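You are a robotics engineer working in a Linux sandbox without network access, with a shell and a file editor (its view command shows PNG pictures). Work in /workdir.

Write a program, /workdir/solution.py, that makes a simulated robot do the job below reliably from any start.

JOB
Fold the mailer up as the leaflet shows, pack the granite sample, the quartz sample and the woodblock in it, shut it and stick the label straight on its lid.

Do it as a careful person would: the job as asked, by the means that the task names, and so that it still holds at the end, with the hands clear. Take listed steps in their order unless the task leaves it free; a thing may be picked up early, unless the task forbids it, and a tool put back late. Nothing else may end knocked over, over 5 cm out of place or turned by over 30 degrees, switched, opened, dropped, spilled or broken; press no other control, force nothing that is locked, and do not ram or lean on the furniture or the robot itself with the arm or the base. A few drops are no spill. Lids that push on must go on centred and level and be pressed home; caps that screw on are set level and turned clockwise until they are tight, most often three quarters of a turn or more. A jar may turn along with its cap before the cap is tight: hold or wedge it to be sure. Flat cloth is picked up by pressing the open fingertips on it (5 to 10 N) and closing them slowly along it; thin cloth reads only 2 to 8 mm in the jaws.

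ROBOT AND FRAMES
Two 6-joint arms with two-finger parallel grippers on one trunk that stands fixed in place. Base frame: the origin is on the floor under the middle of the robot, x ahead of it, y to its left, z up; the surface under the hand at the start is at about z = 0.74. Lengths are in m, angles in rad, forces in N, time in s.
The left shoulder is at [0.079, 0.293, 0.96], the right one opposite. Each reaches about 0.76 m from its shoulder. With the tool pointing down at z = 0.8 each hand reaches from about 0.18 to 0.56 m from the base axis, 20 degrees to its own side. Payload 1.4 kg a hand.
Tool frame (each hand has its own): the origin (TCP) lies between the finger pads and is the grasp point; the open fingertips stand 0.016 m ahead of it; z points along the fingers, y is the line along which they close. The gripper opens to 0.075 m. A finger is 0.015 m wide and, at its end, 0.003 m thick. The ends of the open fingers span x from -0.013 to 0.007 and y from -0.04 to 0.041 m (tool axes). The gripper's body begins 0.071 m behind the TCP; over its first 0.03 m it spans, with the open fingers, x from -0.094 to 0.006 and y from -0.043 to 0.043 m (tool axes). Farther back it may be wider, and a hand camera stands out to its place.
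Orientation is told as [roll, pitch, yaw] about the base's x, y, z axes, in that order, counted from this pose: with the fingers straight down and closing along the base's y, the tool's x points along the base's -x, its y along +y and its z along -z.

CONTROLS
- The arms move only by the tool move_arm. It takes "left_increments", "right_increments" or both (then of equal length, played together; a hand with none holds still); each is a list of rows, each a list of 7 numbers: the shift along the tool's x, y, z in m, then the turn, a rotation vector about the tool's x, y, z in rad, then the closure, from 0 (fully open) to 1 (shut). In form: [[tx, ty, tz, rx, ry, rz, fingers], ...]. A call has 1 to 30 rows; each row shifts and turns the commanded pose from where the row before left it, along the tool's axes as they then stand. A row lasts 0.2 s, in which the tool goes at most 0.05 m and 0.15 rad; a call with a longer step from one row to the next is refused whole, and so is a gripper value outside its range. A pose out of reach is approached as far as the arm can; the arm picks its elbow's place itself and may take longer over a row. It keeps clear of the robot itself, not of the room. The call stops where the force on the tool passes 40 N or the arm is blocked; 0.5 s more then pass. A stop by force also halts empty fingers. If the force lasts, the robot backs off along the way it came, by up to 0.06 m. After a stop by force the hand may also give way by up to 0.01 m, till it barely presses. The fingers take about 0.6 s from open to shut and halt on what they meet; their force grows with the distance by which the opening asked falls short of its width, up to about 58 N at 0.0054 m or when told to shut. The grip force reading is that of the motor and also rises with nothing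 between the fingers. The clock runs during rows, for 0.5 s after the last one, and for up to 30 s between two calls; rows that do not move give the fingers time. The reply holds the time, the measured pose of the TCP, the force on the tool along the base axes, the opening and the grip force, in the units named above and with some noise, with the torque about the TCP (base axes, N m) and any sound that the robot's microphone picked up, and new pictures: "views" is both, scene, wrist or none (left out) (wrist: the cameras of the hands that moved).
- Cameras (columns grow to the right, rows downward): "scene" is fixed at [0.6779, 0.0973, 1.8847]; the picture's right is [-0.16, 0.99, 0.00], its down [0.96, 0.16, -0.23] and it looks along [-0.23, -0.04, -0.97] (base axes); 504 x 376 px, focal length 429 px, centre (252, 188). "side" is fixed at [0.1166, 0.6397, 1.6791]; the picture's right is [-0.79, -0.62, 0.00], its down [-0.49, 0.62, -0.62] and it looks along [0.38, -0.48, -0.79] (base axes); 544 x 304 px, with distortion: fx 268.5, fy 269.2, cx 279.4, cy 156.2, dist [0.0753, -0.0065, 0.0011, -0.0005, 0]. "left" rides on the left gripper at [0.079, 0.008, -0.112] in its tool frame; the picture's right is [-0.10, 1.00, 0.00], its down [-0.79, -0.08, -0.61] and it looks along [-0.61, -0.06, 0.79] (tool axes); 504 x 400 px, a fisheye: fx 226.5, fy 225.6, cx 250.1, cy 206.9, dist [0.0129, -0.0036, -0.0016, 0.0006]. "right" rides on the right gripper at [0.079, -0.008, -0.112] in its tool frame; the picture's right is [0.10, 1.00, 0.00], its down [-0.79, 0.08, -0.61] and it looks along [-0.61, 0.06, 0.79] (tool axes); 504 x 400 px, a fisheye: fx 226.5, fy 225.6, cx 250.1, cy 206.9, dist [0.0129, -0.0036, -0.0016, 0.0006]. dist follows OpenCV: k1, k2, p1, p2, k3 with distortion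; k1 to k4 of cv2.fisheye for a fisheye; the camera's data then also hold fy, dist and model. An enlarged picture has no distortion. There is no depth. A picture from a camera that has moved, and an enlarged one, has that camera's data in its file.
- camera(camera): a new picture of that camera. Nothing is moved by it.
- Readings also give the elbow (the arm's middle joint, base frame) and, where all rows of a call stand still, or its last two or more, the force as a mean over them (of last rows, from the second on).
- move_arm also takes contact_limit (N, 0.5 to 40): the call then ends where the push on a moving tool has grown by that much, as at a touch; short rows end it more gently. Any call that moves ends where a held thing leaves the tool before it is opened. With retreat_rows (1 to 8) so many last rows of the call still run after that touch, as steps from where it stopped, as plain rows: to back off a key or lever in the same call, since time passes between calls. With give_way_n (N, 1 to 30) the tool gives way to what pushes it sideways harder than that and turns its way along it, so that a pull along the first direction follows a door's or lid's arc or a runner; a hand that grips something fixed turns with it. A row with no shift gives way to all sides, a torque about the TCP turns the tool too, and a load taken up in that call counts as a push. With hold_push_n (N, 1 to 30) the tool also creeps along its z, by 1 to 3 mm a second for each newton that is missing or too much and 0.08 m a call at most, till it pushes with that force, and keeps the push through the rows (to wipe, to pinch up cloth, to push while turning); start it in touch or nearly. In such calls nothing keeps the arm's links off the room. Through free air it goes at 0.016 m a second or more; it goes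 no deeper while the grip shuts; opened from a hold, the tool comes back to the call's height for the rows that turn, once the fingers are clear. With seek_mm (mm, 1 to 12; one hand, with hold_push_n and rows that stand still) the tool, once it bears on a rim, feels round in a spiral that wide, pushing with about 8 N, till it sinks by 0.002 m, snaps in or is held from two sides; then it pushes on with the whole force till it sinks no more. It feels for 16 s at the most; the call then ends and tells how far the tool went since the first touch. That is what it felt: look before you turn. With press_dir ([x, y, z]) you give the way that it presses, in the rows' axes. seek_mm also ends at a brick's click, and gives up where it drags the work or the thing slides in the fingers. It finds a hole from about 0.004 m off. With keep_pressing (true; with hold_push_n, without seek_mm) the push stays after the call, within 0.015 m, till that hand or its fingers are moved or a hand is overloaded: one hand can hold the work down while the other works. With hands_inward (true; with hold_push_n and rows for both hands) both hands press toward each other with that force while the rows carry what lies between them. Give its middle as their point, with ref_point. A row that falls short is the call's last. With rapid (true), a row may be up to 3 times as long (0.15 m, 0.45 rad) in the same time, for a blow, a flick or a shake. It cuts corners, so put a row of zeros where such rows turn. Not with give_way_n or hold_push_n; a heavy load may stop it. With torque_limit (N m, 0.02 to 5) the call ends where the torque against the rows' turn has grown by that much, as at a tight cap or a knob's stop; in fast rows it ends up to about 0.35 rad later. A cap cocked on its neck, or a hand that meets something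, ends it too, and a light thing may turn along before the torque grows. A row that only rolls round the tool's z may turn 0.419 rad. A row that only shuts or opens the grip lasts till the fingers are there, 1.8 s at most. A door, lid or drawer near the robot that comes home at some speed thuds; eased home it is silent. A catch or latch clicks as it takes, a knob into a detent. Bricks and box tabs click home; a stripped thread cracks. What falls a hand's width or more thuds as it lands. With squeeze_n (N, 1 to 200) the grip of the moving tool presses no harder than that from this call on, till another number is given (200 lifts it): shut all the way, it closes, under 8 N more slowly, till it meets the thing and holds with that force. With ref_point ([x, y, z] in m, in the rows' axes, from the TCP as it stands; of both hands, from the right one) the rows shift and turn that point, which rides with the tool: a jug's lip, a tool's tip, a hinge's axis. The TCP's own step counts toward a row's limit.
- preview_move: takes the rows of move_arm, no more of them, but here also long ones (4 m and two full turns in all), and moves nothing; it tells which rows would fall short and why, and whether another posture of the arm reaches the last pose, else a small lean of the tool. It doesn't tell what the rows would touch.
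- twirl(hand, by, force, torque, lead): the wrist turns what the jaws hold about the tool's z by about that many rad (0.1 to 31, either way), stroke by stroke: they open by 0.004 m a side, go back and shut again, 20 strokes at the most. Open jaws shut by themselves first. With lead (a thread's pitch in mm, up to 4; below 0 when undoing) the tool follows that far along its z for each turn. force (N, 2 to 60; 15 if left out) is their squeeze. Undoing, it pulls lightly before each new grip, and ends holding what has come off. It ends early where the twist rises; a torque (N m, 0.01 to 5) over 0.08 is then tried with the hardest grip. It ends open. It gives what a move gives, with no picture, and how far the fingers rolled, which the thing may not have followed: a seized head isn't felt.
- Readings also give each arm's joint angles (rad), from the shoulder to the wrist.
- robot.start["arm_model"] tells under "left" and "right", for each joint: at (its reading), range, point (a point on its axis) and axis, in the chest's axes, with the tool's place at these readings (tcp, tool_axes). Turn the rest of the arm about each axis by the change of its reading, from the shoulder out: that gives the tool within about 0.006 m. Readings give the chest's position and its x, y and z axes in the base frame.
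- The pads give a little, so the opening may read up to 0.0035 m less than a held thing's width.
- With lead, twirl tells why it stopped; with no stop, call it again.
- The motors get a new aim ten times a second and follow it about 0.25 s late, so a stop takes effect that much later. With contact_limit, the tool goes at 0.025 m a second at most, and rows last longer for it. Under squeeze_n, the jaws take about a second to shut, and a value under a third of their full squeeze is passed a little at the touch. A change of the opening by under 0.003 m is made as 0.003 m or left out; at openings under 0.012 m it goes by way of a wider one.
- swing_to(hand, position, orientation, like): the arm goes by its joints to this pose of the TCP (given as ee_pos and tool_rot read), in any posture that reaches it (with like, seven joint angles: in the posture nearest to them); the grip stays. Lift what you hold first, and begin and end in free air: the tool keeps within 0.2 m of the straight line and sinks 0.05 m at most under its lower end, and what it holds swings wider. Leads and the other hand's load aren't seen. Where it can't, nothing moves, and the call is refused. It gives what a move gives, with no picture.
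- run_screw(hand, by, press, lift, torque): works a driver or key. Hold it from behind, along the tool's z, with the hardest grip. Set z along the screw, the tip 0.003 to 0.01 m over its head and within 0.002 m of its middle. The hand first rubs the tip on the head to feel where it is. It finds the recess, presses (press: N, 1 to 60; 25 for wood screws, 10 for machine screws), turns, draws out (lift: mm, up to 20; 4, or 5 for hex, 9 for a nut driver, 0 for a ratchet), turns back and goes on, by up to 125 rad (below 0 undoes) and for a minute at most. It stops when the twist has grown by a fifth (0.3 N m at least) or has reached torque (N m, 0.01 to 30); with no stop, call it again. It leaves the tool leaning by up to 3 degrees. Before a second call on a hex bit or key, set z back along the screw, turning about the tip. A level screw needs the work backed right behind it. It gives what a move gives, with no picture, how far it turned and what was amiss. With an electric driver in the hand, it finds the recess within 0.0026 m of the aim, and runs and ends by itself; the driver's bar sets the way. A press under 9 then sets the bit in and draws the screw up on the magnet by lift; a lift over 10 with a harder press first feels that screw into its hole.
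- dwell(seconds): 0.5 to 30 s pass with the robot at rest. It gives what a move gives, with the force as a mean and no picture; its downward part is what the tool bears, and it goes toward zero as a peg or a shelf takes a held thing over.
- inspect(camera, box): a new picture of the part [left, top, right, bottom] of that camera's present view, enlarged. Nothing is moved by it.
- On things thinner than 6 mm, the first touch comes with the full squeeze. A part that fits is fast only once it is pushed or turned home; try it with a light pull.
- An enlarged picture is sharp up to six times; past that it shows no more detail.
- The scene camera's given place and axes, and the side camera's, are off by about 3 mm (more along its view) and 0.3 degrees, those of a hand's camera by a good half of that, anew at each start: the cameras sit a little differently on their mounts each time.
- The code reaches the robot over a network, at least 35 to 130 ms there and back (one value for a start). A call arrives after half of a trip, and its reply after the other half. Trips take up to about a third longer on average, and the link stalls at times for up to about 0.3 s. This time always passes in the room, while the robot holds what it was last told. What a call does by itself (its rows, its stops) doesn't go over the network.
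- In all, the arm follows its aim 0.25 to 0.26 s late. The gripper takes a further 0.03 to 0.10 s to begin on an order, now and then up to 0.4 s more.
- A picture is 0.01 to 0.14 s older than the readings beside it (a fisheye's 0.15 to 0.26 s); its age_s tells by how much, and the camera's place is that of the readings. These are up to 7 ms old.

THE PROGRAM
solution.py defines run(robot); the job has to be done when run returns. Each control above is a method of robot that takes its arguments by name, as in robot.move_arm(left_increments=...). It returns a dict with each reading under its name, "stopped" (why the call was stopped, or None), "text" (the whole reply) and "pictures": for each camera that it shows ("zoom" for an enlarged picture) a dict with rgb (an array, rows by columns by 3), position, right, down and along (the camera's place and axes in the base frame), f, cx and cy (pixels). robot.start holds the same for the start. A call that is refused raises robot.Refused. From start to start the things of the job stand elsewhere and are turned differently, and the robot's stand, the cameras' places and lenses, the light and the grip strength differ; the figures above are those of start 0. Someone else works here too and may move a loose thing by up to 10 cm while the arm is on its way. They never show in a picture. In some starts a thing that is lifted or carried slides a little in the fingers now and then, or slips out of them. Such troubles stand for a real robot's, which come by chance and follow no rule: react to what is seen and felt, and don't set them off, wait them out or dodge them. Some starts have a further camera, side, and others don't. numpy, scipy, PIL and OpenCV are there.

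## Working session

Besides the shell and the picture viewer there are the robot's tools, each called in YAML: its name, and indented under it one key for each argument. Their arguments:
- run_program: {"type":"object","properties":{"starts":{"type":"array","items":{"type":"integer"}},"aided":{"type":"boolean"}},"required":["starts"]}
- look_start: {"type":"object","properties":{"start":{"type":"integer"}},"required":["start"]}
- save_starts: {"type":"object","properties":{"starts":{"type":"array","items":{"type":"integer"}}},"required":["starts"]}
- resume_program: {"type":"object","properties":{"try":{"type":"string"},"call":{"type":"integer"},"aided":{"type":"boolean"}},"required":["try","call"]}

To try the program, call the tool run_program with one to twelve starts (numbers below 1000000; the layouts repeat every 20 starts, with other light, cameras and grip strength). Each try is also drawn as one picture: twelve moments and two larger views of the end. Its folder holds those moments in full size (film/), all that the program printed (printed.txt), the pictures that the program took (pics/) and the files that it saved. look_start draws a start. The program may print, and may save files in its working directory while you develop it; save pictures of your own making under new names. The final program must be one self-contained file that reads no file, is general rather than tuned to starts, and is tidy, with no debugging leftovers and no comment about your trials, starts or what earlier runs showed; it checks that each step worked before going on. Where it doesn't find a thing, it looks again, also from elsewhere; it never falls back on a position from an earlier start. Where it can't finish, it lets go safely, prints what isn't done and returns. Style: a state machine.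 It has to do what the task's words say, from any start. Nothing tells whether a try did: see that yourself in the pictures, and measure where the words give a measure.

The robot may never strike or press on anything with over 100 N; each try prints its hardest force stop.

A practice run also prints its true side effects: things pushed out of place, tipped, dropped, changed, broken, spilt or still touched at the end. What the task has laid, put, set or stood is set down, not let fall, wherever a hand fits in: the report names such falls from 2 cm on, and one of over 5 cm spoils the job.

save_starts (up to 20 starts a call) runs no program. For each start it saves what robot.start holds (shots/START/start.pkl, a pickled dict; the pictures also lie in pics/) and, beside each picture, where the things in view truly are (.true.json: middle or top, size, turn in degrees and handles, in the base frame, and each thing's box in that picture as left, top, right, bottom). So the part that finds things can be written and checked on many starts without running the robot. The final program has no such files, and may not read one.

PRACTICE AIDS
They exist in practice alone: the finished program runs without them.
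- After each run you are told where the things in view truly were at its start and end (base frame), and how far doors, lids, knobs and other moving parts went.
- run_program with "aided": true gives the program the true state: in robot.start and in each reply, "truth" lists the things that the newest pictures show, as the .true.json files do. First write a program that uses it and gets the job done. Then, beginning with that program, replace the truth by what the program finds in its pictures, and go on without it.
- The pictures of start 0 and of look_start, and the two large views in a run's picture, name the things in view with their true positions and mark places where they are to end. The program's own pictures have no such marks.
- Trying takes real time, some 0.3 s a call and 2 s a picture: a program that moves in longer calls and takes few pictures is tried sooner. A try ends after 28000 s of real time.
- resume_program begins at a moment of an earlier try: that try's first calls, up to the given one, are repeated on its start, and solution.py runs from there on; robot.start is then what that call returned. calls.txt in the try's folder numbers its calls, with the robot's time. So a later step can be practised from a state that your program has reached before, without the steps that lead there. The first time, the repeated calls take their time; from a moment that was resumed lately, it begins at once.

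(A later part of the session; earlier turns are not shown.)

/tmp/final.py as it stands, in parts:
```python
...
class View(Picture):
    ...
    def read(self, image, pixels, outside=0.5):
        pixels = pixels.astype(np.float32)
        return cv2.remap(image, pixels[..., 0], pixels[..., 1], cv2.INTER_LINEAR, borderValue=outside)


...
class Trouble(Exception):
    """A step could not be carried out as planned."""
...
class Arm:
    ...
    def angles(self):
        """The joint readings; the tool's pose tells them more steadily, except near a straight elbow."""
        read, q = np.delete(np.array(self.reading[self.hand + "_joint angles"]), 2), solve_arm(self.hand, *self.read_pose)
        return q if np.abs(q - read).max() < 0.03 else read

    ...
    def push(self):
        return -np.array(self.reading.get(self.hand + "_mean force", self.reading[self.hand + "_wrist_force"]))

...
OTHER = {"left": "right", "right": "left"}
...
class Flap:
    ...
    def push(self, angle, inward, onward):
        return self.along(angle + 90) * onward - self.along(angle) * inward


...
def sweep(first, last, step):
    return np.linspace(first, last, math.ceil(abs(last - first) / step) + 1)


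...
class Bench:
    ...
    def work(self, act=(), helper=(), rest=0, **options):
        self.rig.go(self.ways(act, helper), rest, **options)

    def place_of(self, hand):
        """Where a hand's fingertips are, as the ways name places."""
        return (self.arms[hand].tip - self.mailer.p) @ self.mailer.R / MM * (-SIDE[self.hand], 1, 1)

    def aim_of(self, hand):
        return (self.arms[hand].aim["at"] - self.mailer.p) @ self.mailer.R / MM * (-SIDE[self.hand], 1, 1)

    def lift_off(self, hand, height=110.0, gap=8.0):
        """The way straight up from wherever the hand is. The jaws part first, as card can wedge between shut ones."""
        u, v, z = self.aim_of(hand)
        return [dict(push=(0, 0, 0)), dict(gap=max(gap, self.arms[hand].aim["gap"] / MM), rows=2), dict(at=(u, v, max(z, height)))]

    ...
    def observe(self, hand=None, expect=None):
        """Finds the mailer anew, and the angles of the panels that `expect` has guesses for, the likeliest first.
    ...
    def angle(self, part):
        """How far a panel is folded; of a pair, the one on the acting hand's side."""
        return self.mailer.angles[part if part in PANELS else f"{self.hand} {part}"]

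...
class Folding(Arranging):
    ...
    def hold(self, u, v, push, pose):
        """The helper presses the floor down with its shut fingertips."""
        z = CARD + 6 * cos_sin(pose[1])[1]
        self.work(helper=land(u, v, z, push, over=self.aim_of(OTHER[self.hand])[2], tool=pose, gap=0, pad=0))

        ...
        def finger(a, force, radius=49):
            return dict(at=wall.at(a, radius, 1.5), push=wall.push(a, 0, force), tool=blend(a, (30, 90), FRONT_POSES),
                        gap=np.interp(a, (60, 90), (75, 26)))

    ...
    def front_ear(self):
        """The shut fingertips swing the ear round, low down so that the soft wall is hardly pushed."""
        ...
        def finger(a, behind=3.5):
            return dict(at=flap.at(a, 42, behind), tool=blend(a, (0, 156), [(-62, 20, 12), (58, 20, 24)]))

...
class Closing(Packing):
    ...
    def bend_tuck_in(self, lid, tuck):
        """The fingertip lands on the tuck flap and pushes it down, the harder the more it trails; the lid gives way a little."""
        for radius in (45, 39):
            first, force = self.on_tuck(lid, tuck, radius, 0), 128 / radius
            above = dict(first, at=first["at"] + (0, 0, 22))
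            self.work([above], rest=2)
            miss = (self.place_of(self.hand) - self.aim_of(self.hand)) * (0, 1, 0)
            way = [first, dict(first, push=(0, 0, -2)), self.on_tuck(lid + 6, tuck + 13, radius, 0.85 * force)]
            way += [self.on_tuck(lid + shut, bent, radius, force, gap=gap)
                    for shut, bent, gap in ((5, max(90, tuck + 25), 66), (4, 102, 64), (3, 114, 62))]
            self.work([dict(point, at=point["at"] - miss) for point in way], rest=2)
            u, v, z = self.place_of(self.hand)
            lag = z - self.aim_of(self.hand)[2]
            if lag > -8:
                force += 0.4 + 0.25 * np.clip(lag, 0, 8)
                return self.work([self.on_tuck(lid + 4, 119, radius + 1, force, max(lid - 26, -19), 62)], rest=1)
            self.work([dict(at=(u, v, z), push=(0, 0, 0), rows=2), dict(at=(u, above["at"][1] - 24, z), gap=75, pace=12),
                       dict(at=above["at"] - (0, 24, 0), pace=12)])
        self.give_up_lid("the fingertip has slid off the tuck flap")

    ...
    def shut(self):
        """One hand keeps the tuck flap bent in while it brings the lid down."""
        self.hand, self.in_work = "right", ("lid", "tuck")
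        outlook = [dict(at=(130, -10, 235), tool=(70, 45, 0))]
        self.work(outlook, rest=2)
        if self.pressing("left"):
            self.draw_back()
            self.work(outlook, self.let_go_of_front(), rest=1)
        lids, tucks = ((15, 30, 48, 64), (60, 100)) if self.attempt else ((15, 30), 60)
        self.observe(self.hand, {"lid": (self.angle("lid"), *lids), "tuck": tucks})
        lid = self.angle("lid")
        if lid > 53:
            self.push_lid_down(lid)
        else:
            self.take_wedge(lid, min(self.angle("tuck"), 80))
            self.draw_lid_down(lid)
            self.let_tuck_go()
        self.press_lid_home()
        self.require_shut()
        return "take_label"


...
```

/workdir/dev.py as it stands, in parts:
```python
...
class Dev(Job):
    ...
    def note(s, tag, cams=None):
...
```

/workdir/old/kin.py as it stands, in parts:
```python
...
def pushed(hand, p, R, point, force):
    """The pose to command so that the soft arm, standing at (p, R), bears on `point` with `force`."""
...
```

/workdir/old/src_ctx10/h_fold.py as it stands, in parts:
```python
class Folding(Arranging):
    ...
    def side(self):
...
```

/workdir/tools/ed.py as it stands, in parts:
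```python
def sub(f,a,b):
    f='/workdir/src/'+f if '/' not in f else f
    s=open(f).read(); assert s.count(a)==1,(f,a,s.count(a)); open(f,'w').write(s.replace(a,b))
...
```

```bash
cd /workdir; cat src/h_fold.py
```

```text
FRONT_HOLD = (-52, 28, -26)
FRONT_WALL = Flap((80, -59, 1.5), (0, -1, 0), 63)
FRONT_POSES = [(92, 2, -19), (90, 35, -18)]
FRONT_GRIP = dict(at=(-64, -59, 48), tool=(-90, 33, 0))
ROLL_V = -12


def leaning(lean):
    """The hand across a side's wall, leaning outward so that the inner fingertip is the higher one."""
    return rot(EX, math.radians(lean)) @ tool(0, 28)


def straddling(u, z, height, inward, down):
    """The waypoint with the inner fingertip at (u, z) and the outer one at a height on the upright side's outer face."""
    across, rise = 104.8 - u, z - height
    return dict(at=(u, ROLL_V, z), pad=1, gap=math.hypot(across, rise), tool=leaning(math.degrees(math.atan2(rise, across))),
                push=(-inward, 0, -down), rows=3)


class Folding(Arranging):
    """The states that make a tray of the blank."""

    def hold(self, u, v, push, pose):
        """The helper presses the floor down with its shut fingertips."""
        z = CARD + 6 * cos_sin(pose[1])[1]
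        self.work(helper=land(u, v, z, push, over=self.aim_of(OTHER[self.hand])[2], tool=pose, gap=0, pad=0))
        self.note("hold")

    def pry(self, flap, inward, onward, top, pose=None, spin=0.0):
        """Lifts a flat panel's edge by the friction of an open finger's pad, far enough for a crease to keep some.

        With `spin` the hand, held as `pose`, turns along by that share of the panel's angle."""
        reach, outside = flap.length, flap.at(0, flap.length + 11)
        way = [dict(at=(*outside[:2], 14)), dict(at=(*outside[:2], -1), pace=4), dict(push=(0, 0, -4), rows=2),
               dict(at=flap.at(0, reach + 5, 1.5), push=(0, 0, -2), rows=2),
               dict(at=flap.at(0, reach, 1.5), push=flap.push(0, 4, -2), rows=3),
               dict(push=flap.push(0, inward, -2), rows=3)]
        for a in sweep(0, top, 3)[1:]:
            way.append(dict(at=flap.at(a, reach - 6 * spin * (a / top) ** 2) - (0, 0, 1.5),
                            push=flap.push(a, inward, onward * min(1, 0.3 + a / 13))))
            if spin:
                way[-1]["tool"] = rot(EX, -math.radians(spin * a)) @ tool(*pose)
        self.work(way, rest=2)
        self.note("pried")
        self.work([dict(push=(0, 0, 0), rows=2), dict(at=flap.at(top, reach + 14), rows=2)], rest=2)

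    def catch(self, flap, angle, poses, depth, need, inward, top=50, gap=26):
        """Takes a free edge onto the pad of an open finger, `depth` above its tip, and lifts it from `angle` to `top`.

        The hand goes from the first of its two poses toward the second; `need` is the push that the crease takes."""
        reach, under = flap.length, hand_up(poses[0]) * depth
        edge, beside = flap.at(angle, reach), flap.at(0, reach + 9)
        gaps = self.arms[self.hand].aim["gap"] / MM, gap
        way = [dict(at=(*beside[:2], max(edge[2] - under[2], 0) + 22), tool=poses[0]),
               dict(at=(*beside[:2], edge[2] - under[2]), pace=4),
               dict(at=edge - under, push=flap.push(angle, min(inward, 2), 0), pace=5), dict(rows=2)]
        for a in sweep(angle, max(angle, top), 5)[1:]:
            share = min(1, (a - angle) / 15)
            way.append(dict(at=flap.at(a, reach) - under, push=flap.push(a, max(min(inward, 2), share * inward), share * need),
                            tool=blend(a, (30, 90), poses), gap=np.interp(a, (20, 60), gaps)))
        self.work(way)
        self.note("caught")

    def lay_over(self, flap, poses, radius, need, last, gap=26):
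        """Pushes a caught panel over to `last` with the fingertip, and lets it come back."""
        self.work([dict(at=flap.at(a, radius, 1.5), push=flap.push(a, 0, 1.2 * need), tool=blend(a, (30, 90), poses), gap=gap)
                   for a in sweep(60, last, 9)], rest=2)
        self.note("folded")
        self.let_back(flap, radius, last)

    def let_back(self, flap, radius, angle):
        way = [dict(at=flap.at(a, radius, 1.5), push=(0, 0, 0), gap=np.interp(a, (80, 120), (45, 26))) for a in sweep(angle, 70, 16)]
        self.work(way + [dict(at=(*flap.at(70, radius)[:2], flap.length + 32))], rest=2)

    def front_overhangs(self):
        return self.mailer.at(80, -122, 0)[0] < self.edge - 0.003

    def start_front(self):
        """The front wall is too stiff to be pried up. Its ear is not, and lets a pad slide in as far as the wall's corner."""
        ear, spot, pose = "right front ear", (10, -5), (106, 2, -26)
        self.hand, self.in_work = "right", ("front", ear)
        if self.front_overhangs() or self.angle("front") > 25:
            return "front_wall"
        self.work([dict(at=(166, -80, 100), tool=(-18, 8, 8), pad=-1, gap=40)], [dict(at=(*spot, 100), tool=FRONT_HOLD, gap=0, pad=0)])
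        self.work([dict(at=(166, -80, 50))], [dict(at=(*spot, 40))], rest=2)
        self.observe(self.hand)
        if self.angle("front") > 6:
            self.work([dict(at=(166, -80, 100))])
            return "front_wall"
        self.hold(*spot, 19, FRONT_HOLD)
        for push, enough in ((4, 16 if self.attempt else 8), (5, 8)):
            if self.angle(ear) < enough:
                self.pry(Flap((99.8, -80, 1.5), (1, 0, 0), 55.2), push, 0.9, 36 + 4 * self.attempt)
                self.observe(self.hand, {ear: (12, 0, 25)})
        self.require(ear, 7)
        self.work([dict(at=(160, -100, 70)), dict(at=(124, -133, 45), tool=pose, pad=1, gap=70)], rest=2)
        self.observe(self.hand, {ear: self.angle(ear)})
        self.work([dict(at=(124, -129, 14), tool=pose), dict(at=(124, -129, -1), pace=4), dict(push=(0, 0, -2), rows=2),
                   dict(push=(0, 0, -0.5))], [dict(push=(1.5, -3, -19))], rest=1)
        z = self.place_of(self.hand)[2] - 1.5 * min(self.attempt, 2)
        self.work([dict(at=(124, -118, z), tool=pose, push=(0, 2.5, 0), pace=3), dict(rows=2)]
                  + [dict(at=(u, -118, z + 0.5), push=(-0.6 * n, n, 0.35 * n), pace=4) for u, n in ((116, 3), (108, 4.2), (100, 5.5))], rest=2)
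        self.note("zipped")
        wall, under = Flap((self.place_of(self.hand)[0], -59, 1.5), (0, -1, 0), 63), hand_up((92, 2, -26)) * 6
        self.work([dict(at=wall.at(a, 63) - under, push=wall.push(a, 4.5, min(3.5, a / 4)) - (2, 0, 0), rows=1 + (a < 8))
                   for a in sweep(7, 42, 5)], rest=1)
        self.note("lifted")
        self.work([dict(at=wall.at(20, 63) - under, push=(0, 0, 0), rows=4), dict(at=wall.at(20, 76) - under, rows=2),
                   dict(at=(80, -133, 40), tool=FRONT_POSES[0], gap=75)], [dict(rows=4)] + self.lift_off("left", 40), rest=2)
        self.observe(self.hand, {"front": (15, 0), ear: self.angle(ear)})
        self.require("front", 5)
        return "front_wall"

    def catch_front(self):
        """The helper holds the floor down out of the wall's way, and the front wall is taken from below."""
        spot = 37, 30
        over = [dict(at=(*spot, np.clip(self.aim_of("left")[2], 40, 100)), tool=FRONT_HOLD, gap=0, pad=0)]
        if self.aim_of("right")[2] < 60:
            self.work(helper=over)
        else:
            self.work([dict(at=(80, -133, 100), tool=FRONT_POSES[0], pad=1, gap=75)], over)
            self.work([dict(at=(80, -133, 40 + self.angle("front") / 2))], [dict(at=(*spot, 40))], rest=2)
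            self.observe(self.hand)
        self.hold(*spot, 19, FRONT_HOLD)
        self.work(helper=[dict(push=(0, -3, -19), rows=2)])
        depth = 15 if self.front_overhangs() else min(15, FRONT_WALL.at(self.angle("front"), 63)[2] - 3)
        self.catch(FRONT_WALL, self.angle("front"), FRONT_POSES, depth, 3.5, 4.1, gap=75)

    def front_wall(self):
        """The front wall is bent well over and held there, so that it stands by itself.

        Its ear jams against the side panel on the way and lifts the floor; so the floor is held lightly then,
        and the wall is pushed harder until the ear gives."""
        def finger(a, force, radius=49):
            return dict(at=wall.at(a, radius, 1.5), push=wall.push(a, 0, force), tool=blend(a, (30, 90), FRONT_POSES),
                        gap=np.interp(a, (60, 90), (75, 26)))

        def braced(force, weight=10):
            return [dict(push=(0, -0.7 * force, -weight), rows=2)]

        self.hand, self.in_work = "right", ("front",)
        wall, aim, force = FRONT_WALL, 96, 4.5
        self.catch_front()
        self.work([finger(a, force) for a in sweep(60, aim, 9)], rest=2)
        for _ in range(12):
            _, v, z = self.place_of(self.hand) - wall.crease
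            reached = math.degrees(math.atan2(z, -v))
            if reached > 122:
                break
            aim, force = reached + 10, np.clip(force + 0.15 * (aim - reached), 4.5, 10)
            self.work([dict(finger(aim, force), rows=2)], braced(force), rest=2)
            self.note("forced %.1f" % force)
        self.work([finger(a, 7.5, 52) for a in sweep(132, 148, 6)], braced(2, 15), rest=2)
        self.rig.wait(15)
        self.note("folded")
        self.let_back(wall, 52, 148)
        self.observe(self.hand, {"front": (88, 55, 15), "right front ear": (-8, 10)})
        self.work(helper=self.lift_off("left"))
        self.require("front", 72)
        return "ears"

    def ears(self):
        """Folds the two ears of one side."""
        self.hand = "right" if self.mailer.angles["right back ear"] < 65 else "left"
        self.work([dict(at=(150, -70, 100), tool=(-30, 25, 10), gap=0, pad=0)],
                  [dict(at=(-60, 25, 110), tool=(-95, 38, 0), gap=0, pad=0)], rest=2)
        self.observe(self.hand, {"front": self.angle("front")})
        self.hold(-60, 25, 18, (-95, 38, 0))
        for part, fold in (("front ear", self.front_ear), ("back ear", self.back_ear)):
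            self.in_work = (f"{self.hand} {part}",)
            if self.angle(part) < 65:
                fold()
                self.require(*self.in_work, 65)
        self.work(self.lift_off(self.hand), self.lift_off(OTHER[self.hand]))
        return "ears" if self.hand == "right" else "straighten"

    def front_ear(self):
        """The shut fingertips swing the ear round, low down so that the soft wall is hardly pushed."""
        name, wall = self.hand + " front ear", Flap((99.8, -59, 1.5), (0, -1, 0), 63)
        angle = min(self.mailer.angles["front"], 88)
        flap = Flap(wall.at(angle, 17), (1, 0, 0), 55, wall.along(angle + 90))

        def finger(a, behind=3.5):
            return dict(at=flap.at(a, 42, behind), tool=blend(a, (0, 156), [(-62, 20, 12), (58, 20, 24)]))

        first = finger(0, 21)
        way = [dict(first, at=first["at"] + (0, 0, 70)), first]
        self.work(way + [dict(finger(a), push=flap.push(a, 0, 1.3)) for a in sweep(0, 156, 12)], rest=3)
        self.note("ear folded")
        if np.linalg.norm(self.place_of(self.hand) - self.aim_of(self.hand)) > 25:
            raise Trouble(f"the {name} has jammed")
        way = [dict(finger(a), push=(0, 0, 0)) for a in sweep(156, 65, 24)]
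        self.work(way + [dict(at=finger(65)["at"] + (10, 0, 75))], rest=2)
        self.observe(self.hand, {name: (82, 30), "front": angle})

    def back_ear(self):
        name, flap = self.hand + " back ear", Flap((99.8, 85, 1.5), (1, 0, 0), 55.2)
        self.work([dict(at=(166, 85, 90), tool=(-15, 17, 8), pad=-1, gap=50), dict(at=(166, 85, 50))], rest=2)
        self.observe(self.hand)
        for inward in (4, 6):
            if self.angle(name) < 7:
                self.pry(flap, inward, 0.9, 42)
                self.observe(self.hand, {name: (16, 0)})
        self.require(name, 7)
        poses = [(0, 27, 20), (0, 27, 8)]
        self.catch(flap, self.angle(name), poses, min(15, flap.at(self.angle(name), 55)[2] - 3), 0.9, 2.5)
        self.lay_over(flap, poses, 44, 0.9, 158)
        self.observe(self.hand, {name: (84, 45, 16)})

    def sides(self):
        """Bends one side half way up."""
        self.hand = "right" if self.mailer.angles["right outer"] < 28 else "left"
        self.in_work = outer, top = self.hand + " outer", self.hand + " top"
        flap, pose = Flap((103.3, 0, 1.5), (1, 0, 0), 131.2), (-18, 8, 8)

        def bend():
            return self.angle("top") + self.angle("inner")

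        def edge():
            return self.side_point(self.angle("outer"), bend(), 68) - flap.crease

        self.work([dict(at=(245, 0, 140), tool=pose, pad=-1, gap=70)], [dict(at=(-50, 8, 140), tool=(-35, 20, -8), gap=0, pad=0)])
        self.work([dict(at=(245, 0, 50 + edge()[2]))], rest=2)
        self.observe(self.hand)
        self.hold(-50, 8, 16, (-35, 20, -8))
        for inward, enough in ((5, 22 if self.attempt > 1 else 6), (6, 6)):
            if edge()[2] < enough:
                self.pry(flap, inward, 0.75, 42, pose, 0.8)
                self.observe(self.hand, {outer: 4, top: (18, 0)})
        u, _, z = edge()
        if z < 6:
            raise Trouble(f"the {self.hand} side does not come up")
        flap, poses = Flap(flap.crease, flap.out, math.hypot(u, z) - 1), [(0, 24, 25), (0, 24, 14)]
        self.catch(flap, math.degrees(math.atan2(z, u)), poses, min(28, z - 2.5 - 2 * self.attempt), 0.7, np.interp(bend(), (8, 28), (2.2, 0.9)), gap=34)
        self.lay_over(flap, poses, flap.length - 20, 0.7, 102 + bend() / 2, gap=34)
        self.observe(self.hand, {outer: (45, 5), top: self.angle("top")})
        self.work(helper=self.lift_off(OTHER[self.hand], 140))
        self.require(outer, 28)
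        return "sides" if self.hand == "right" else "to_last_place"

    @staticmethod
    def side_point(outer, bend, radius, behind=0.0, v=0.0):
        """A place on a side's inner wall, for the outer wall's angle and the bend at its top."""
        crease = Flap((103.3, v, 1.5), (1, 0, 0), 63).at(outer, 63)
        strip = Flap(crease, (1, 0, 0), 6.9).at(outer + min(bend, 90), 6.9)
        return Flap(strip, (1, 0, 0), 61.3).at(outer + bend, radius - 6.9, behind)

    def nudge_front(self):
        """The work on the ears and sides leaves the front wall leaning out; it is held upright for a while."""
        self.hand, self.in_work = "left", ("front",)
        self.work([dict(at=(60, -92, 110), tool=(35, 20, 0), gap=0, pad=0)], [dict(at=(-50, 8, 120), tool=(-35, 20, -8), gap=0, pad=0)], rest=2)
        self.observe(self.hand, {"front": self.angle("front")})
        self.hold(-50, 8, 12, (-35, 20, -8))
        self.work([dict(at=(60, -92, 45)), dict(at=(60, -70, 45), push=(0, 1.2, 0), pace=4)], rest=2)
        self.note("nudged")
        self.rig.wait(10)
        self.work([dict(at=(60, -90, 45), push=(0, 0, 0), pace=4), dict(at=(60, -90, 110))], self.lift_off("right", 130), rest=2)
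        self.observe(self.hand, {"front": 86})
        return "back_wall"

    def grip_lightly(self):
        """How hard the jaws meet thin card differs from grip to grip; they take it anew until they hold it with about 10 N."""
        arm = self.arms[self.hand]
        for again in range(6):
            if again:
                self.work([dict(gap=24, rows=3)], rest=1)
            for squeeze in (2, 7, 12):
                self.work([dict(gap=0, rows=5)], rest=2, squeeze_n=squeeze)
                self.note("gripped %d" % squeeze)
                if arm.squeeze > 7.5:
                    break
            if arm.squeeze < 16:
                return

    def slacken_back_wall(self, by):
        """The hand that holds the back wall lets it lean out a little more, so that the left side can pass."""
        aim, crease = self.arms["right"].aim, self.mailer.at(0, 59, 1.5)
        turn = rot(self.mailer.R[:, 0], -math.radians(by))
        self.rig.go({"right": [dict(at=crease + turn @ (aim["at"] - crease), tool=turn @ aim["tool"], rows=2)]})

    def back_wall(self):
        """The back wall is cranked up by its ear, which may turn but not slide in the jaws, and is kept there."""
        if self.seated("left"):
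            return "second_side"
        self.hand, self.in_work = "right", ("back",)
        wall, start = Flap((99.8, 59, 1.5), (0, 1, 0), 63), np.clip(self.angle("back"), 0, 90)

        def grip(angle, force=0.0):
            tilt, splay = np.interp(angle, (0, 85), (14, 45)), np.interp(angle, (0, 25, 60, 90), (7, 12, 12, 2))
            lean = splay * cos_sin(angle)[0] / cos_sin(tilt)[0]
            pose = splay * cos_sin(angle)[1] - lean * cos_sin(tilt)[1], tilt, lean
            return dict(at=wall.at(angle, 45, -44) - 5 * hand_up(pose) + (0.75 * splay, 0, 0), tool=pose,
                        push=wall.push(angle + 44, 0, force))

        first = grip(start)
        self.work([dict(first, at=first["at"] + (0, -20, 70), gap=34, pad=0)],
                  [dict(at=(45, -15, 150), tool=(-10, 24, -26), gap=0, pad=0)], rest=2)
        self.observe(self.hand, {"right back ear": self.mailer.angles["right back ear"]})
        self.hold(45, -15, 20, (-10, 24, -26))
        self.work([dict(first, pace=12)])
        self.grip_lightly()
        self.require_grip(self.hand, "the back wall's ear")
        force, marks = 6.5, (start, *(a for a in (30, 55, 75) if a > start), 92, 92, 92)
        for begin, end in zip(marks, marks[1:]):
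            way = [grip(a, force) for a in sweep(begin, end, 5)]
            self.rig.move(self.ways(way, [dict(push=(0, -0.7 * point["push"][1], -20)) for point in way]), rest=1)
            self.note("cranked")
            lag = (way[-1]["at"] - self.place_of(self.hand)) @ wall.along(end + 134)
            if end > 90 and lag < 5:
                break
            force = min(force + 0.2 * lag, 12)
        else:
            raise Trouble("the back wall does not stand up")
        self.work([dict(push=(0, 0, -10), rows=4)], [dict(push=(0, 0, -20), rows=4)], rest=2)
        self.work([dict(rows=3)], squeeze_n=200)
        self.note("pressed")
        self.require_grip(self.hand, "the back wall's ear")
        self.slacken_back_wall(1.5)
        self.mailer = self.mailer.folded({"back": 90})
        self.work(helper=[dict(push=(0, 0, 0)), dict(at=(25, -28, 70)), dict(at=(-30, -50, 140))])
        self.note("held", ("right", "left", "side"))
        return "first_side"

    def look_at_side(self, expect):
        self.work([dict(at=(*self.aim_of(self.hand)[:2], max(self.aim_of(self.hand)[2], 150))),
                   dict(at=(190, ROLL_V, 150), tool=(14, 28, 0), pad=1, gap=24)], rest=2)
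        self.observe(self.hand, expect)

    def roll(self):
        """Stands a side up and rolls its inner wall in, until the tabs click into the floor's slots."""
        outer, top, inner = (f"{self.hand} {part}" for part in ("outer", "top", "inner"))
        self.look_at_side({outer: self.angle("outer"), "back": (90, 45, 22)})
        self.require("back", 80)
        self.in_work = (outer, top, inner, "back") if self.hand == "left" else (outer, top, inner)
        self.clicks_before.setdefault(self.hand, self.rig.clicks)
        for again in range(5):
            rolled = self.stand_side() and self.roll_in()
            if rolled and not self.seated(self.hand):
                self.size_up_side()
                if self.angle("outer") > 75:
                    self.press_side()
            if self.seated(self.hand):
                return self.heed_clicks()
            if not rolled:
                if self.hand == "left" and not again:
                    self.slacken_back_wall(2.5)
                self.look_at_side({outer: (48, 85), top: (30, 50), inner: (0, 70)})
        raise Trouble(f"the {self.hand} side's tabs do not click home")

    def stand_side(self):
        """Brings a side upright, with its inner wall tipped in and its top crease bent. Returns whether it came."""
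        bend = self.angle("top") + self.angle("inner")
        if bend >= 85:
            self.stand_rolled_side()
        elif self.stand_open_side(bend):
            self.tip_inner_wall(bend)
        else:
            return False
        self.crease_top()
        return True

    def stand_open_side(self, bend):
        """The back of the inner finger pushes a side upright by its inner wall; it backs out if that catches on something."""
        first = self.angle("outer")
        beside = dict(at=(self.side_point(first, bend, 71)[0] + 24, ROLL_V, self.side_point(first, bend, 46)[2]), gap=24, push=(0, 0, 0))
        way = [dict(at=self.side_point(a, bend, 52, 5, ROLL_V), push=(-1, 0, 0), gap=np.interp(a, (55, 85), (24, 70)))
               for a in sweep(first, 90, 8)]
        self.work([dict(at=(*beside["at"][:2], 150)), beside, *way], rest=1)
        self.note("stood")
        stood = self.place_of(self.hand)[0] - self.aim_of(self.hand)[0] < 20
        if not stood:
            self.work([*way[::-1], beside])
        return stood

    def tip_inner_wall(self, start):
        """The fingertip slides down the inner wall toward its crease and tips it in, while the other sinks outside."""
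        end, way = max(start + 15, 64), []
        for bend in sweep(start, end, 5):
            radius, (c, s) = np.interp(bend, (start, start + 15), (52, 28)), cos_sin(bend)
            force = np.interp(radius, (28, 58), (3.2, 1.6))
            way.append(dict(at=self.side_point(90, bend, radius, 3, ROLL_V), tool=leaning(np.interp(bend, (start, end), (0, 40))),
                            push=(-force * c, 0, -force * s - 1.2 * (bend > start)), rows=2))
        self.work(way)
        self.note("tipped")

    def stand_rolled_side(self):
        """The outer finger pushes a side that has sprung open upright, while the inner one passes over it."""
        wall, first = Flap((103.3, ROLL_V, 1.5), (1, 0, 0), 63), min(self.angle("outer"), 85)
        beside = wall.at(first, 63)[0] + 16
        way = [dict(at=(beside, ROLL_V, 100), tool=leaning(40), pad=-1, gap=60),
               dict(at=(beside, ROLL_V, wall.at(first, 50)[2]), pace=10), dict(rows=3)]
        self.work(way + [dict(at=wall.at(a, 50, 1.5), push=wall.push(a, 0, 2)) for a in sweep(first, 90, 8)], rest=2)
        self.note("stood again")

    def crease_top(self):
        """The tabs only go home if the crease at the outer wall's top has lost its spring. So one fingertip keeps
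        the wall upright and the other presses the inner wall down close to that crease for a while."""
        self.work([dict(straddling(85, 73, 50, 2.5, 3), rows=6)], rest=1)
        self.note("embraced")
        self.work([dict(straddling(87, 62.5, 44, 2.5, 7), rows=5)], rest=1)
        self.note("creasing")
        self.rig.wait(8)
        self.note("creased")

    def roll_in(self):
        """The inner fingertip folds the inner wall down and draws it to the outer one from low down, near the tabs that
        drag on the floor. Returns whether the jaws have then found the double wall between them."""
        self.work([straddling(*point) for point in ((76, 61, 44, 2, 4), (72, 50, 40, 2, 4))])
        self.note("rolling")
        self.work([straddling(*point) for point in ((72, 38, 33, 1.5, 3.5), (73, 26, 25, 1, 2), (75, 16, 16, 0.5, 2), (82, 14, 14, 0.5, 1))])
        self.note("low")
        self.mailer = self.mailer.folded({f"{self.hand} {part}": a for part, a in (("outer", 88), ("top", 60), ("inner", 100))})
        self.strain([dict(at=(98, ROLL_V, 14), pad=0, gap=7, push=(0, 0, 0), rows=4)])
        self.note("rolled")
        found = all(self.seated(self.hand) or self.seat(squeeze) for squeeze in (13, 11, 14, 12, 16))
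        self.work([dict(gap=30, rows=2), dict(at=(self.place_of(self.hand)[0], -20, 88))], rest=2, squeeze_n=200)
        return found

    def strain(self, way):
        """Plays a way that the force may stop; the helper then takes up its own push again."""
        helper = OTHER[self.hand]
        aim = self.arms[helper].aim
        if not self.rig.move(self.ways(way, ()), rest=3):
            self.rig.go({helper: [dict(aim, rows=3)]})

    def seat(self, squeeze):
        """The jaws pinch the double wall and slide down it, which takes the tabs to their slots and pushes them in."""
        arm = self.arms[self.hand]
        self.strain([dict(gap=13, push=(0, 0, 0), rows=2), dict(at=(99, ROLL_V, 24), rows=2)])
        self.work([dict(gap=0, rows=6)], rest=1, squeeze_n=squeeze)
        self.note("pinched %d" % squeeze)
        if arm.width < 0.006:
            return False
        push, pinched = min(2 * arm.squeeze + 2, 27), self.place_of(self.hand)[2]
        self.strain([dict(at=(99, ROLL_V, pinched - 2), push=(0, 0, -push), rows=8)])
        self.note("slid down %d" % push)
        if not self.seated(self.hand) and self.pressing(self.hand) and self.place_of(self.hand)[2] > pinched - 9:
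            self.strain([dict(push=(0, 0, -push - np.clip(33 + arm.push[2], 0, 11)), rows=5)])
            self.note("slid on")
        self.work([dict(at=(99, ROLL_V, self.place_of(self.hand)[2]), push=(0, 0, 0), rows=4), dict(rows=2), dict(gap=13, rows=3)])
        return True

    def size_up_side(self):
        """Sees how far a side that has not clicked home has sprung open."""
        outer, top, inner = (f"{self.hand} {part}" for part in ("outer", "top", "inner"))
        self.mailer = self.mailer.folded({top: 60, self.hand + " front ear": 89, self.hand + " back ear": 89})
        standing = self.glance({outer: (90, 52, 15), inner: (100, 70)})[outer]
        self.mailer = self.mailer.folded({outer: standing, top: 38, inner: 82})
        self.note("let go %.0f" % standing)

    def press_side(self):
        """The shut fingertips press a standing side home from above."""
        self.press_on(self.hand, (self.aim_of(self.hand)[0] - 4.5, -14, 69), 5, (100, 0, -20))
        for push in (15, 22):
            if not self.seated(self.hand) and self.place_of(self.hand)[2] > 61:
                self.work([dict(push=(0, 0, -push), rows=3)], rest=2)
                self.note("pressed %d" % push)
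        self.work(self.lift_off(self.hand, 100))

    def seated(self, hand):
        return self.rig.clicks > self.clicks_before.get(hand, math.inf)

    def heed_clicks(self):
        """A side whose tabs have clicked home stands square, and keeps the ears and the walls so."""
        for hand in filter(self.seated, SIDE):
            square = ["front", "back", *(f"{hand} {part}" for part in ("front ear", "back ear", "outer", "top", "inner"))]
            self.mailer = self.mailer.folded(dict.fromkeys(square, 89.5))
            self.in_work = tuple(name for name in self.in_work if name not in square)

    def first_side(self):
        self.hand = "left"
        self.roll()
        self.work(self.lift_off("left", 120), [dict(push=(0, 0, 0), rows=2)])
        self.work(helper=[dict(gap=34, rows=3), dict(at=(-99.8, -30, 150))])
        self.note("released", ("right", "side"))
        return "second_side"

    def steady(self):
        """The helper takes hold of the front wall and bears down on it, unless it does so already."""
        helper = OTHER[self.hand]
        if not self.pressing(helper):
            self.work(helper=[dict(at=(-150, -59, 135), gap=40), dict(FRONT_GRIP, at=(-72, -59, 110), pad=0)], rest=2)
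            self.observe(helper)
            self.work(helper=[dict(at=(-66, -59, 85)), dict(FRONT_GRIP, pace=10), dict(gap=0, rows=4)], rest=2, squeeze_n=200)
            self.require_grip(helper, "the front wall")
            self.work(helper=[dict(push=(0, 0, -10), rows=2)], rest=1)
            self.note("hold")

    def let_go_of_front(self):
        return self.lift_off(OTHER[self.hand], 110, 36) + [dict(at=(-170, -59, 135))]

    def second_side(self):
        self.hand = "right"
        if not self.seated("right"):
            self.steady()
            self.roll()
            self.work(self.lift_off("right"), self.let_go_of_front(), rest=2)
        return "pack"
```

```bash
cd /workdir; cp -r src old/src_run069; cat > /tmp/e1.py <<'EOF'
exec(open('tools/ed.py').read())
sub('src/j_lid.py', "for radius in (45, 39):", "for radius in (38, 33, 29) if self.attempt else (42, 37, 32):")
sub('src/j_lid.py', 'min(self.angle("tuck"), 80))', 'min(self.angle("tuck"), 62))')
sub('src/h_fold.py', '''    def ears(self):
        """Folds the two ears of one side."""
        self.hand = "right" if self.mailer.angles["right back ear"] < 65 else "left"
        self.work([dict(at=(150, -70, 100), tool=(-30, 25, 10), gap=0, pad=0)],
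                  [dict(at=(-60, 25, 110), tool=(-95, 38, 0), gap=0, pad=0)], rest=2)
        self.observe(self.hand, {"front": self.angle("front")})
        self.hold(-60, 25, 18, (-95, 38, 0))
''', '''    def hold_for_ears(self):
        self.work([dict(at=(150, -70, 100), tool=(-30, 25, 10), gap=0, pad=0)],
                  [dict(at=(-60, 25, 110), tool=(-95, 38, 0), gap=0, pad=0)], rest=2)
        self.observe(self.hand, {"front": self.angle("front")})
        self.hold(-60, 25, 18, (-95, 38, 0))

    def ears(self):
        """Folds the two ears of one side."""
        self.hand = "right" if self.mailer.angles["right back ear"] < 65 else "left"
        self.hold_for_ears()
''')
sub('src/h_fold.py', '''        """The shut fingertips swing the ear round, low down so that the soft wall is hardly pushed."""
''', '''        """The shut fingertips swing the ear round, low down so that the soft wall is hardly pushed.

        Fingertips that run ahead of their aim have met nothing; they start again from farther out."""
''')
sub('src/h_fold.py', '''        first = finger(0, 21)
        way = [dict(first, at=first["at"] + (0, 0, 70)), first]
        self.work(way + [dict(finger(a), push=flap.push(a, 0, 1.3)) for a in sweep(0, 156, 12)], rest=3)
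        self.note("ear folded")
        if np.linalg.norm(self.place_of(self.hand) - self.aim_of(self.hand)) > 25:
            raise Trouble(f"the {name} has jammed")
        way = [dict(finger(a), push=(0, 0, 0)) for a in sweep(156, 65, 24)]
        self.work(way + [dict(at=finger(65)["at"] + (10, 0, 75))], rest=2)
        self.observe''', '''        for first in finger(0, 21), finger(0, 34):
            way = [dict(first, at=first["at"] + (0, 0, 70)), first]
            self.work(way + [dict(finger(a), push=flap.push(a, 0, 1.3)) for a in sweep(0, 156, 12)], rest=3)
            self.note("ear folded")
            miss = self.place_of(self.hand) - self.aim_of(self.hand)
            if np.linalg.norm(miss) > 25:
                raise Trouble(f"the {name} has jammed")
            way = [dict(finger(a), push=(0, 0, 0)) for a in sweep(156, 65, 24)]
            self.work(way + [dict(at=finger(65)["at"] + (10, 0, 75))], rest=2)
            if miss[1] > -9:
                break
        self.observe''')
sub('src/h_fold.py', '''        """Bends one side half way up."""
        self.hand = "right" if self.mailer.angles["right outer"] < 28 else "left"
''', '''        """Bends one side half way up. One that stays flat time and again may be kept down by an unfolded front ear."""
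        self.hand = "right" if self.mailer.angles["right outer"] < 28 else "left"
        if self.attempt == 2 and self.angle("outer") < 14:
            self.hold_for_ears()
            self.front_ear()
            self.work(self.lift_off(self.hand), self.lift_off(OTHER[self.hand]))
''')
EOF
python3 /tmp/e1.py; cat tools/ed.py | head -20; python3 tools/final.py /tmp/final.py; awk 'length>125 {print FILENAME":"FNR": "$0}' src/*.py | grep -v self.note; cat src/header.txt; cat tools/final.py
```

```text
def sub(f,a,b):
    f='/workdir/src/'+f if '/' not in f else f
    s=open(f).read(); assert s.count(a)==1,(f,a,s.count(a)); open(f,'w').write(s.replace(a,b))
def between(f,a,b,new):
    f='/workdir/src/'+f if '/' not in f else f
    s=open(f).read(); assert s.count(a)==1,(f,a,s.count(a)); i=s.index(a); j=s.index(b,i+1) if b else len(s); open(f,'w').write(s[:i]+new+s[j:])
src/c_model.py:79: FACE_PLACE = np.array([uv for uv in itertools.product(range(-230, 231, 20), range(-114, 294, 20)) if panel_at(np.array(uv)) != 255])
src/e_rig.py:133:             aim = max(({**aim, "tool": aim["tool"] @ rot(axis, turn)} for axis in np.eye(3) for turn in (-0.01, 0.01)), key=room)
src/e_rig.py:159:         """How far (m) the arm stays from the boxes and the trunk at this aim; ten degrees to a joint's stop count as 0.01."""
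src/e_rig.py:244:             if not arm.in_step and not np.any(arm.aim["push"]) and arm.aim["gap"] > arm.width - 0.001 and arm.tip[2] > TABLE + 0.085:
src/g_work.py:98:         return [dict(push=(0, 0, 0)), dict(gap=max(gap, self.arms[hand].aim["gap"] / MM), rows=2), dict(at=(u, v, max(z, height)))]
src/g_work.py:144:         expect = {**{name: (now, *(a for a in LIKELY[name] if abs(a - now) > 9)) for name, now in doubts.items()}, **(expect or {})}
src/g_x_arrange.py:65:         self.rig.go({hand: [dict(at=np.array([0.12, 0.52 * s, 0.93]), tool=tool(72 * s))] for hand, s in SIDE.items()}, rest=1)
src/g_x_arrange.py:83:         self.label = next((fit_label(view, label)[0] for view in for_label if (label := search_label(view)) is not None), None)
src/g_x_arrange.py:127:             return (10 * np.maximum(0.02 - room, 0) + overhang).sum() + 0.1 * len(hubs) + np.abs(np.diff(hubs[:, :2], axis=0)).sum()
src/g_x_arrange.py:141:         if self.middle_place.p[1] <= lanes[-1] and abs(self.middle_place.yaw - STRAIGHT) < 0.01 and self.middle_place.p[0] > 0.38:
src/g_x_arrange.py:153:         _, block, goal = max((self.better_place(block, self.zone) for block in in_way), key=merit_of, default=(0, None, None))
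src/g_x_arrange.py:180:                 aims = [dict(at=np.r_[block[:2], TABLE + z], tool=tool(heading, tilt), pad=0, gap=0.07) for z in (0.007, 0.05, 0.1)]
src/g_x_arrange.py:187:         ground = Ground(self.taken, [box.corners for box in self.feeder] + [Box(b, BLOCK).corners for b in self.others(block)]
src/g_x_arrange.py:195:             free = min(room[-1] - 0.012, (rim + shift)[:, 0].min() - self.edge - 0.012, room.min() - min(room[0] - 0.003, 0.008),
src/h_fold.py:61:             way.append(dict(at=flap.at(a, reach) - under, push=flap.push(a, max(min(inward, 2), share * inward), share * need),
src/h_fold.py:68:         self.work([dict(at=flap.at(a, radius, 1.5), push=flap.push(a, 0, 1.2 * need), tool=blend(a, (30, 90), poses), gap=gap)
src/h_fold.py:74:         way = [dict(at=flap.at(a, radius, 1.5), push=(0, 0, 0), gap=np.interp(a, (80, 120), (45, 26))) for a in sweep(angle, 70, 16)]
src/h_fold.py:81:         """The front wall is too stiff to be pried up. Its ear is not, and lets a pad slide in as far as the wall's corner."""
src/h_fold.py:86:         self.work([dict(at=(166, -80, 100), tool=(-18, 8, 8), pad=-1, gap=40)], [dict(at=(*spot, 100), tool=FRONT_HOLD, gap=0, pad=0)])
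src/h_fold.py:104:                   + [dict(at=(u, -118, z + 0.5), push=(-0.6 * n, n, 0.35 * n), pace=4) for u, n in ((116, 3), (108, 4.2), (100, 5.5))], rest=2)
src/h_fold.py:236:         self.work([dict(at=(245, 0, 140), tool=pose, pad=-1, gap=70)], [dict(at=(-50, 8, 140), tool=(-35, 20, -8), gap=0, pad=0)])
src/h_fold.py:248:         self.catch(flap, math.degrees(math.atan2(z, u)), poses, min(28, z - 2.5 - 2 * self.attempt), 0.7, np.interp(bend(), (8, 28), (2.2, 0.9)), gap=34)
src/h_fold.py:265:         self.work([dict(at=(60, -92, 110), tool=(35, 20, 0), gap=0, pad=0)], [dict(at=(-50, 8, 120), tool=(-35, 20, -8), gap=0, pad=0)], rest=2)
src/h_fold.py:271:         self.work([dict(at=(60, -90, 45), push=(0, 0, 0), pace=4), dict(at=(60, -90, 110))], self.lift_off("right", 130), rest=2)
src/h_fold.py:276:         """How hard the jaws meet thin card differs from grip to grip; they take it anew until they hold it with about 10 N."""
src/h_fold.py:377:         """The back of the inner finger pushes a side upright by its inner wall; it backs out if that catches on something."""
src/h_fold.py:379:         beside = dict(at=(self.side_point(first, bend, 71)[0] + 24, ROLL_V, self.side_point(first, bend, 46)[2]), gap=24, push=(0, 0, 0))
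src/h_fold.py:395:             way.append(dict(at=self.side_point(90, bend, radius, 3, ROLL_V), tool=leaning(np.interp(bend, (start, end), (0, 40))),
src/h_fold.py:424:         self.work([straddling(*point) for point in ((72, 38, 33, 1.5, 3.5), (73, 26, 25, 1, 2), (75, 16, 16, 0.5, 2), (82, 14, 14, 0.5, 1))])
src/h_fold.py:426:         self.mailer = self.mailer.folded({f"{self.hand} {part}": a for part, a in (("outer", 88), ("top", 60), ("inner", 100))})
src/h_fold.py:454:         self.work([dict(at=(99, ROLL_V, self.place_of(self.hand)[2]), push=(0, 0, 0), rows=4), dict(rows=2), dict(gap=13, rows=3)])
src/h_fold.py:498:             self.work(helper=[dict(at=(-66, -59, 85)), dict(FRONT_GRIP, pace=10), dict(gap=0, rows=4)], rest=2, squeeze_n=200)
src/i_pack.py:35:         self.work([dict(gap=47, push=(0, 0, 0), rows=2), dict(rows=2), dict(at=(*spot[:2], 30), pace=10), dict(at=(berth, -10, 110)), dict(at=(190, -40, 130))])
src/j_lid.py:82:         self.work([dict(at=(170, 20, 200), tool=(60, 45, 0)), dict(grip(start, 60), gap=70, pad=0), dict(grip(start), pace=15),
src/j_lid.py:124:         """The fingertip lands on the tuck flap and pushes it down, the harder the more it trails; the lid gives way a little."""
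src/j_lid.py:184:         self.work(way + [dict(at=cover.at(a, 90, 4.5), push=cover.push(a, 0, 3), rows=2) for a in sweep(start + 8, 81, 7)], rest=1)
src/k_label.py:27:             taking = room([edge + 0.014 * (ahead - EZ), edge - 0.012 * (ahead + EZ), edge + 0.05 * EZ], math.degrees(label[2]), spin)
src/k_label.py:30:             options.append((min(taking[0], laying[0]) + 0.3 * (taking[0] + laying[0]) - 1e-4 * abs(spin), taking[1], spin, laying[1]))
src/k_label.py:36:         arm, label = self.arms["right"], fit_label(self.look_over(np.r_[self.label[:2], LABEL_LEVEL], 0.11)[1], self.label)[0]
src/k_label.py:61:         self.rig.go({"right": [dict(at=place(PINCHED + 14, 50), pace=0.006), dict(at=place(PINCHED + 14, 85), pace=0.01)]}, rest=2)
src/k_label.py:67:         """The label as the scene camera finds it on or over the lid: u, v and turn in the mailer's frame, and how clearly."""
src/l_run.py:6:     "fold the mailer up": ("survey", "calibrate", "plan", "clear", "to_middle", "start_front", "front_wall", "ears", "straighten",
"""Folds a mailer, packs three samples in it, shuts it and sticks a label on its lid.

The program is a state machine (Job). Its states, in their order:

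    survey, calibrate     find the flat blank, and from pictures of it the errors of the arms and the cameras
    plan, clear           find the other things, choose where to work, and slide samples out of the way
    to_middle             slide and turn the blank to that place
    start_front, front_wall, ears, straighten, sides, to_last_place, nudge_front
                          bend the front wall, the four ears and the two sides so that they stay up
    back_wall, first_side, second_side
                          stand the back wall up and roll the sides in over the ears until their tabs click
    pack                  set the samples down in the tray, one for each visit
    wings, tuck, shut     bend the lid's flaps in and shut it with them inside
    take_label, lay_label, rub, check
                          peel the label off its feeder, lay it on the lid, rub it down and look at it

A state checks its own result. If that is amiss, the hands let go, the mailer is looked at anew and the state, or the one
that prepares it, is taken again; after a few failures the program prints what is not done and returns.

The file builds up to it: kinematics, cameras, the mailer's model, finding things, the arms, and then the states.
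"""

"""final.py [out] -> the clean build"""
import sys,glob,re,ast
src=''.join(open(f).read() for f in sorted(glob.glob('/workdir/src/[a-y]_*.py')))
lines=[l for l in src.split('\n') if not re.match(r'\s*self\.note\(.*\)\s*$',l)]
src='\n'.join(lines)
assert 'note(' not in src
src=open('/workdir/src/header.txt').read()+src
ast.parse(src)
open(sys.argv[1] if len(sys.argv)>1 else '/workdir/solution.py','w').write(src)
```

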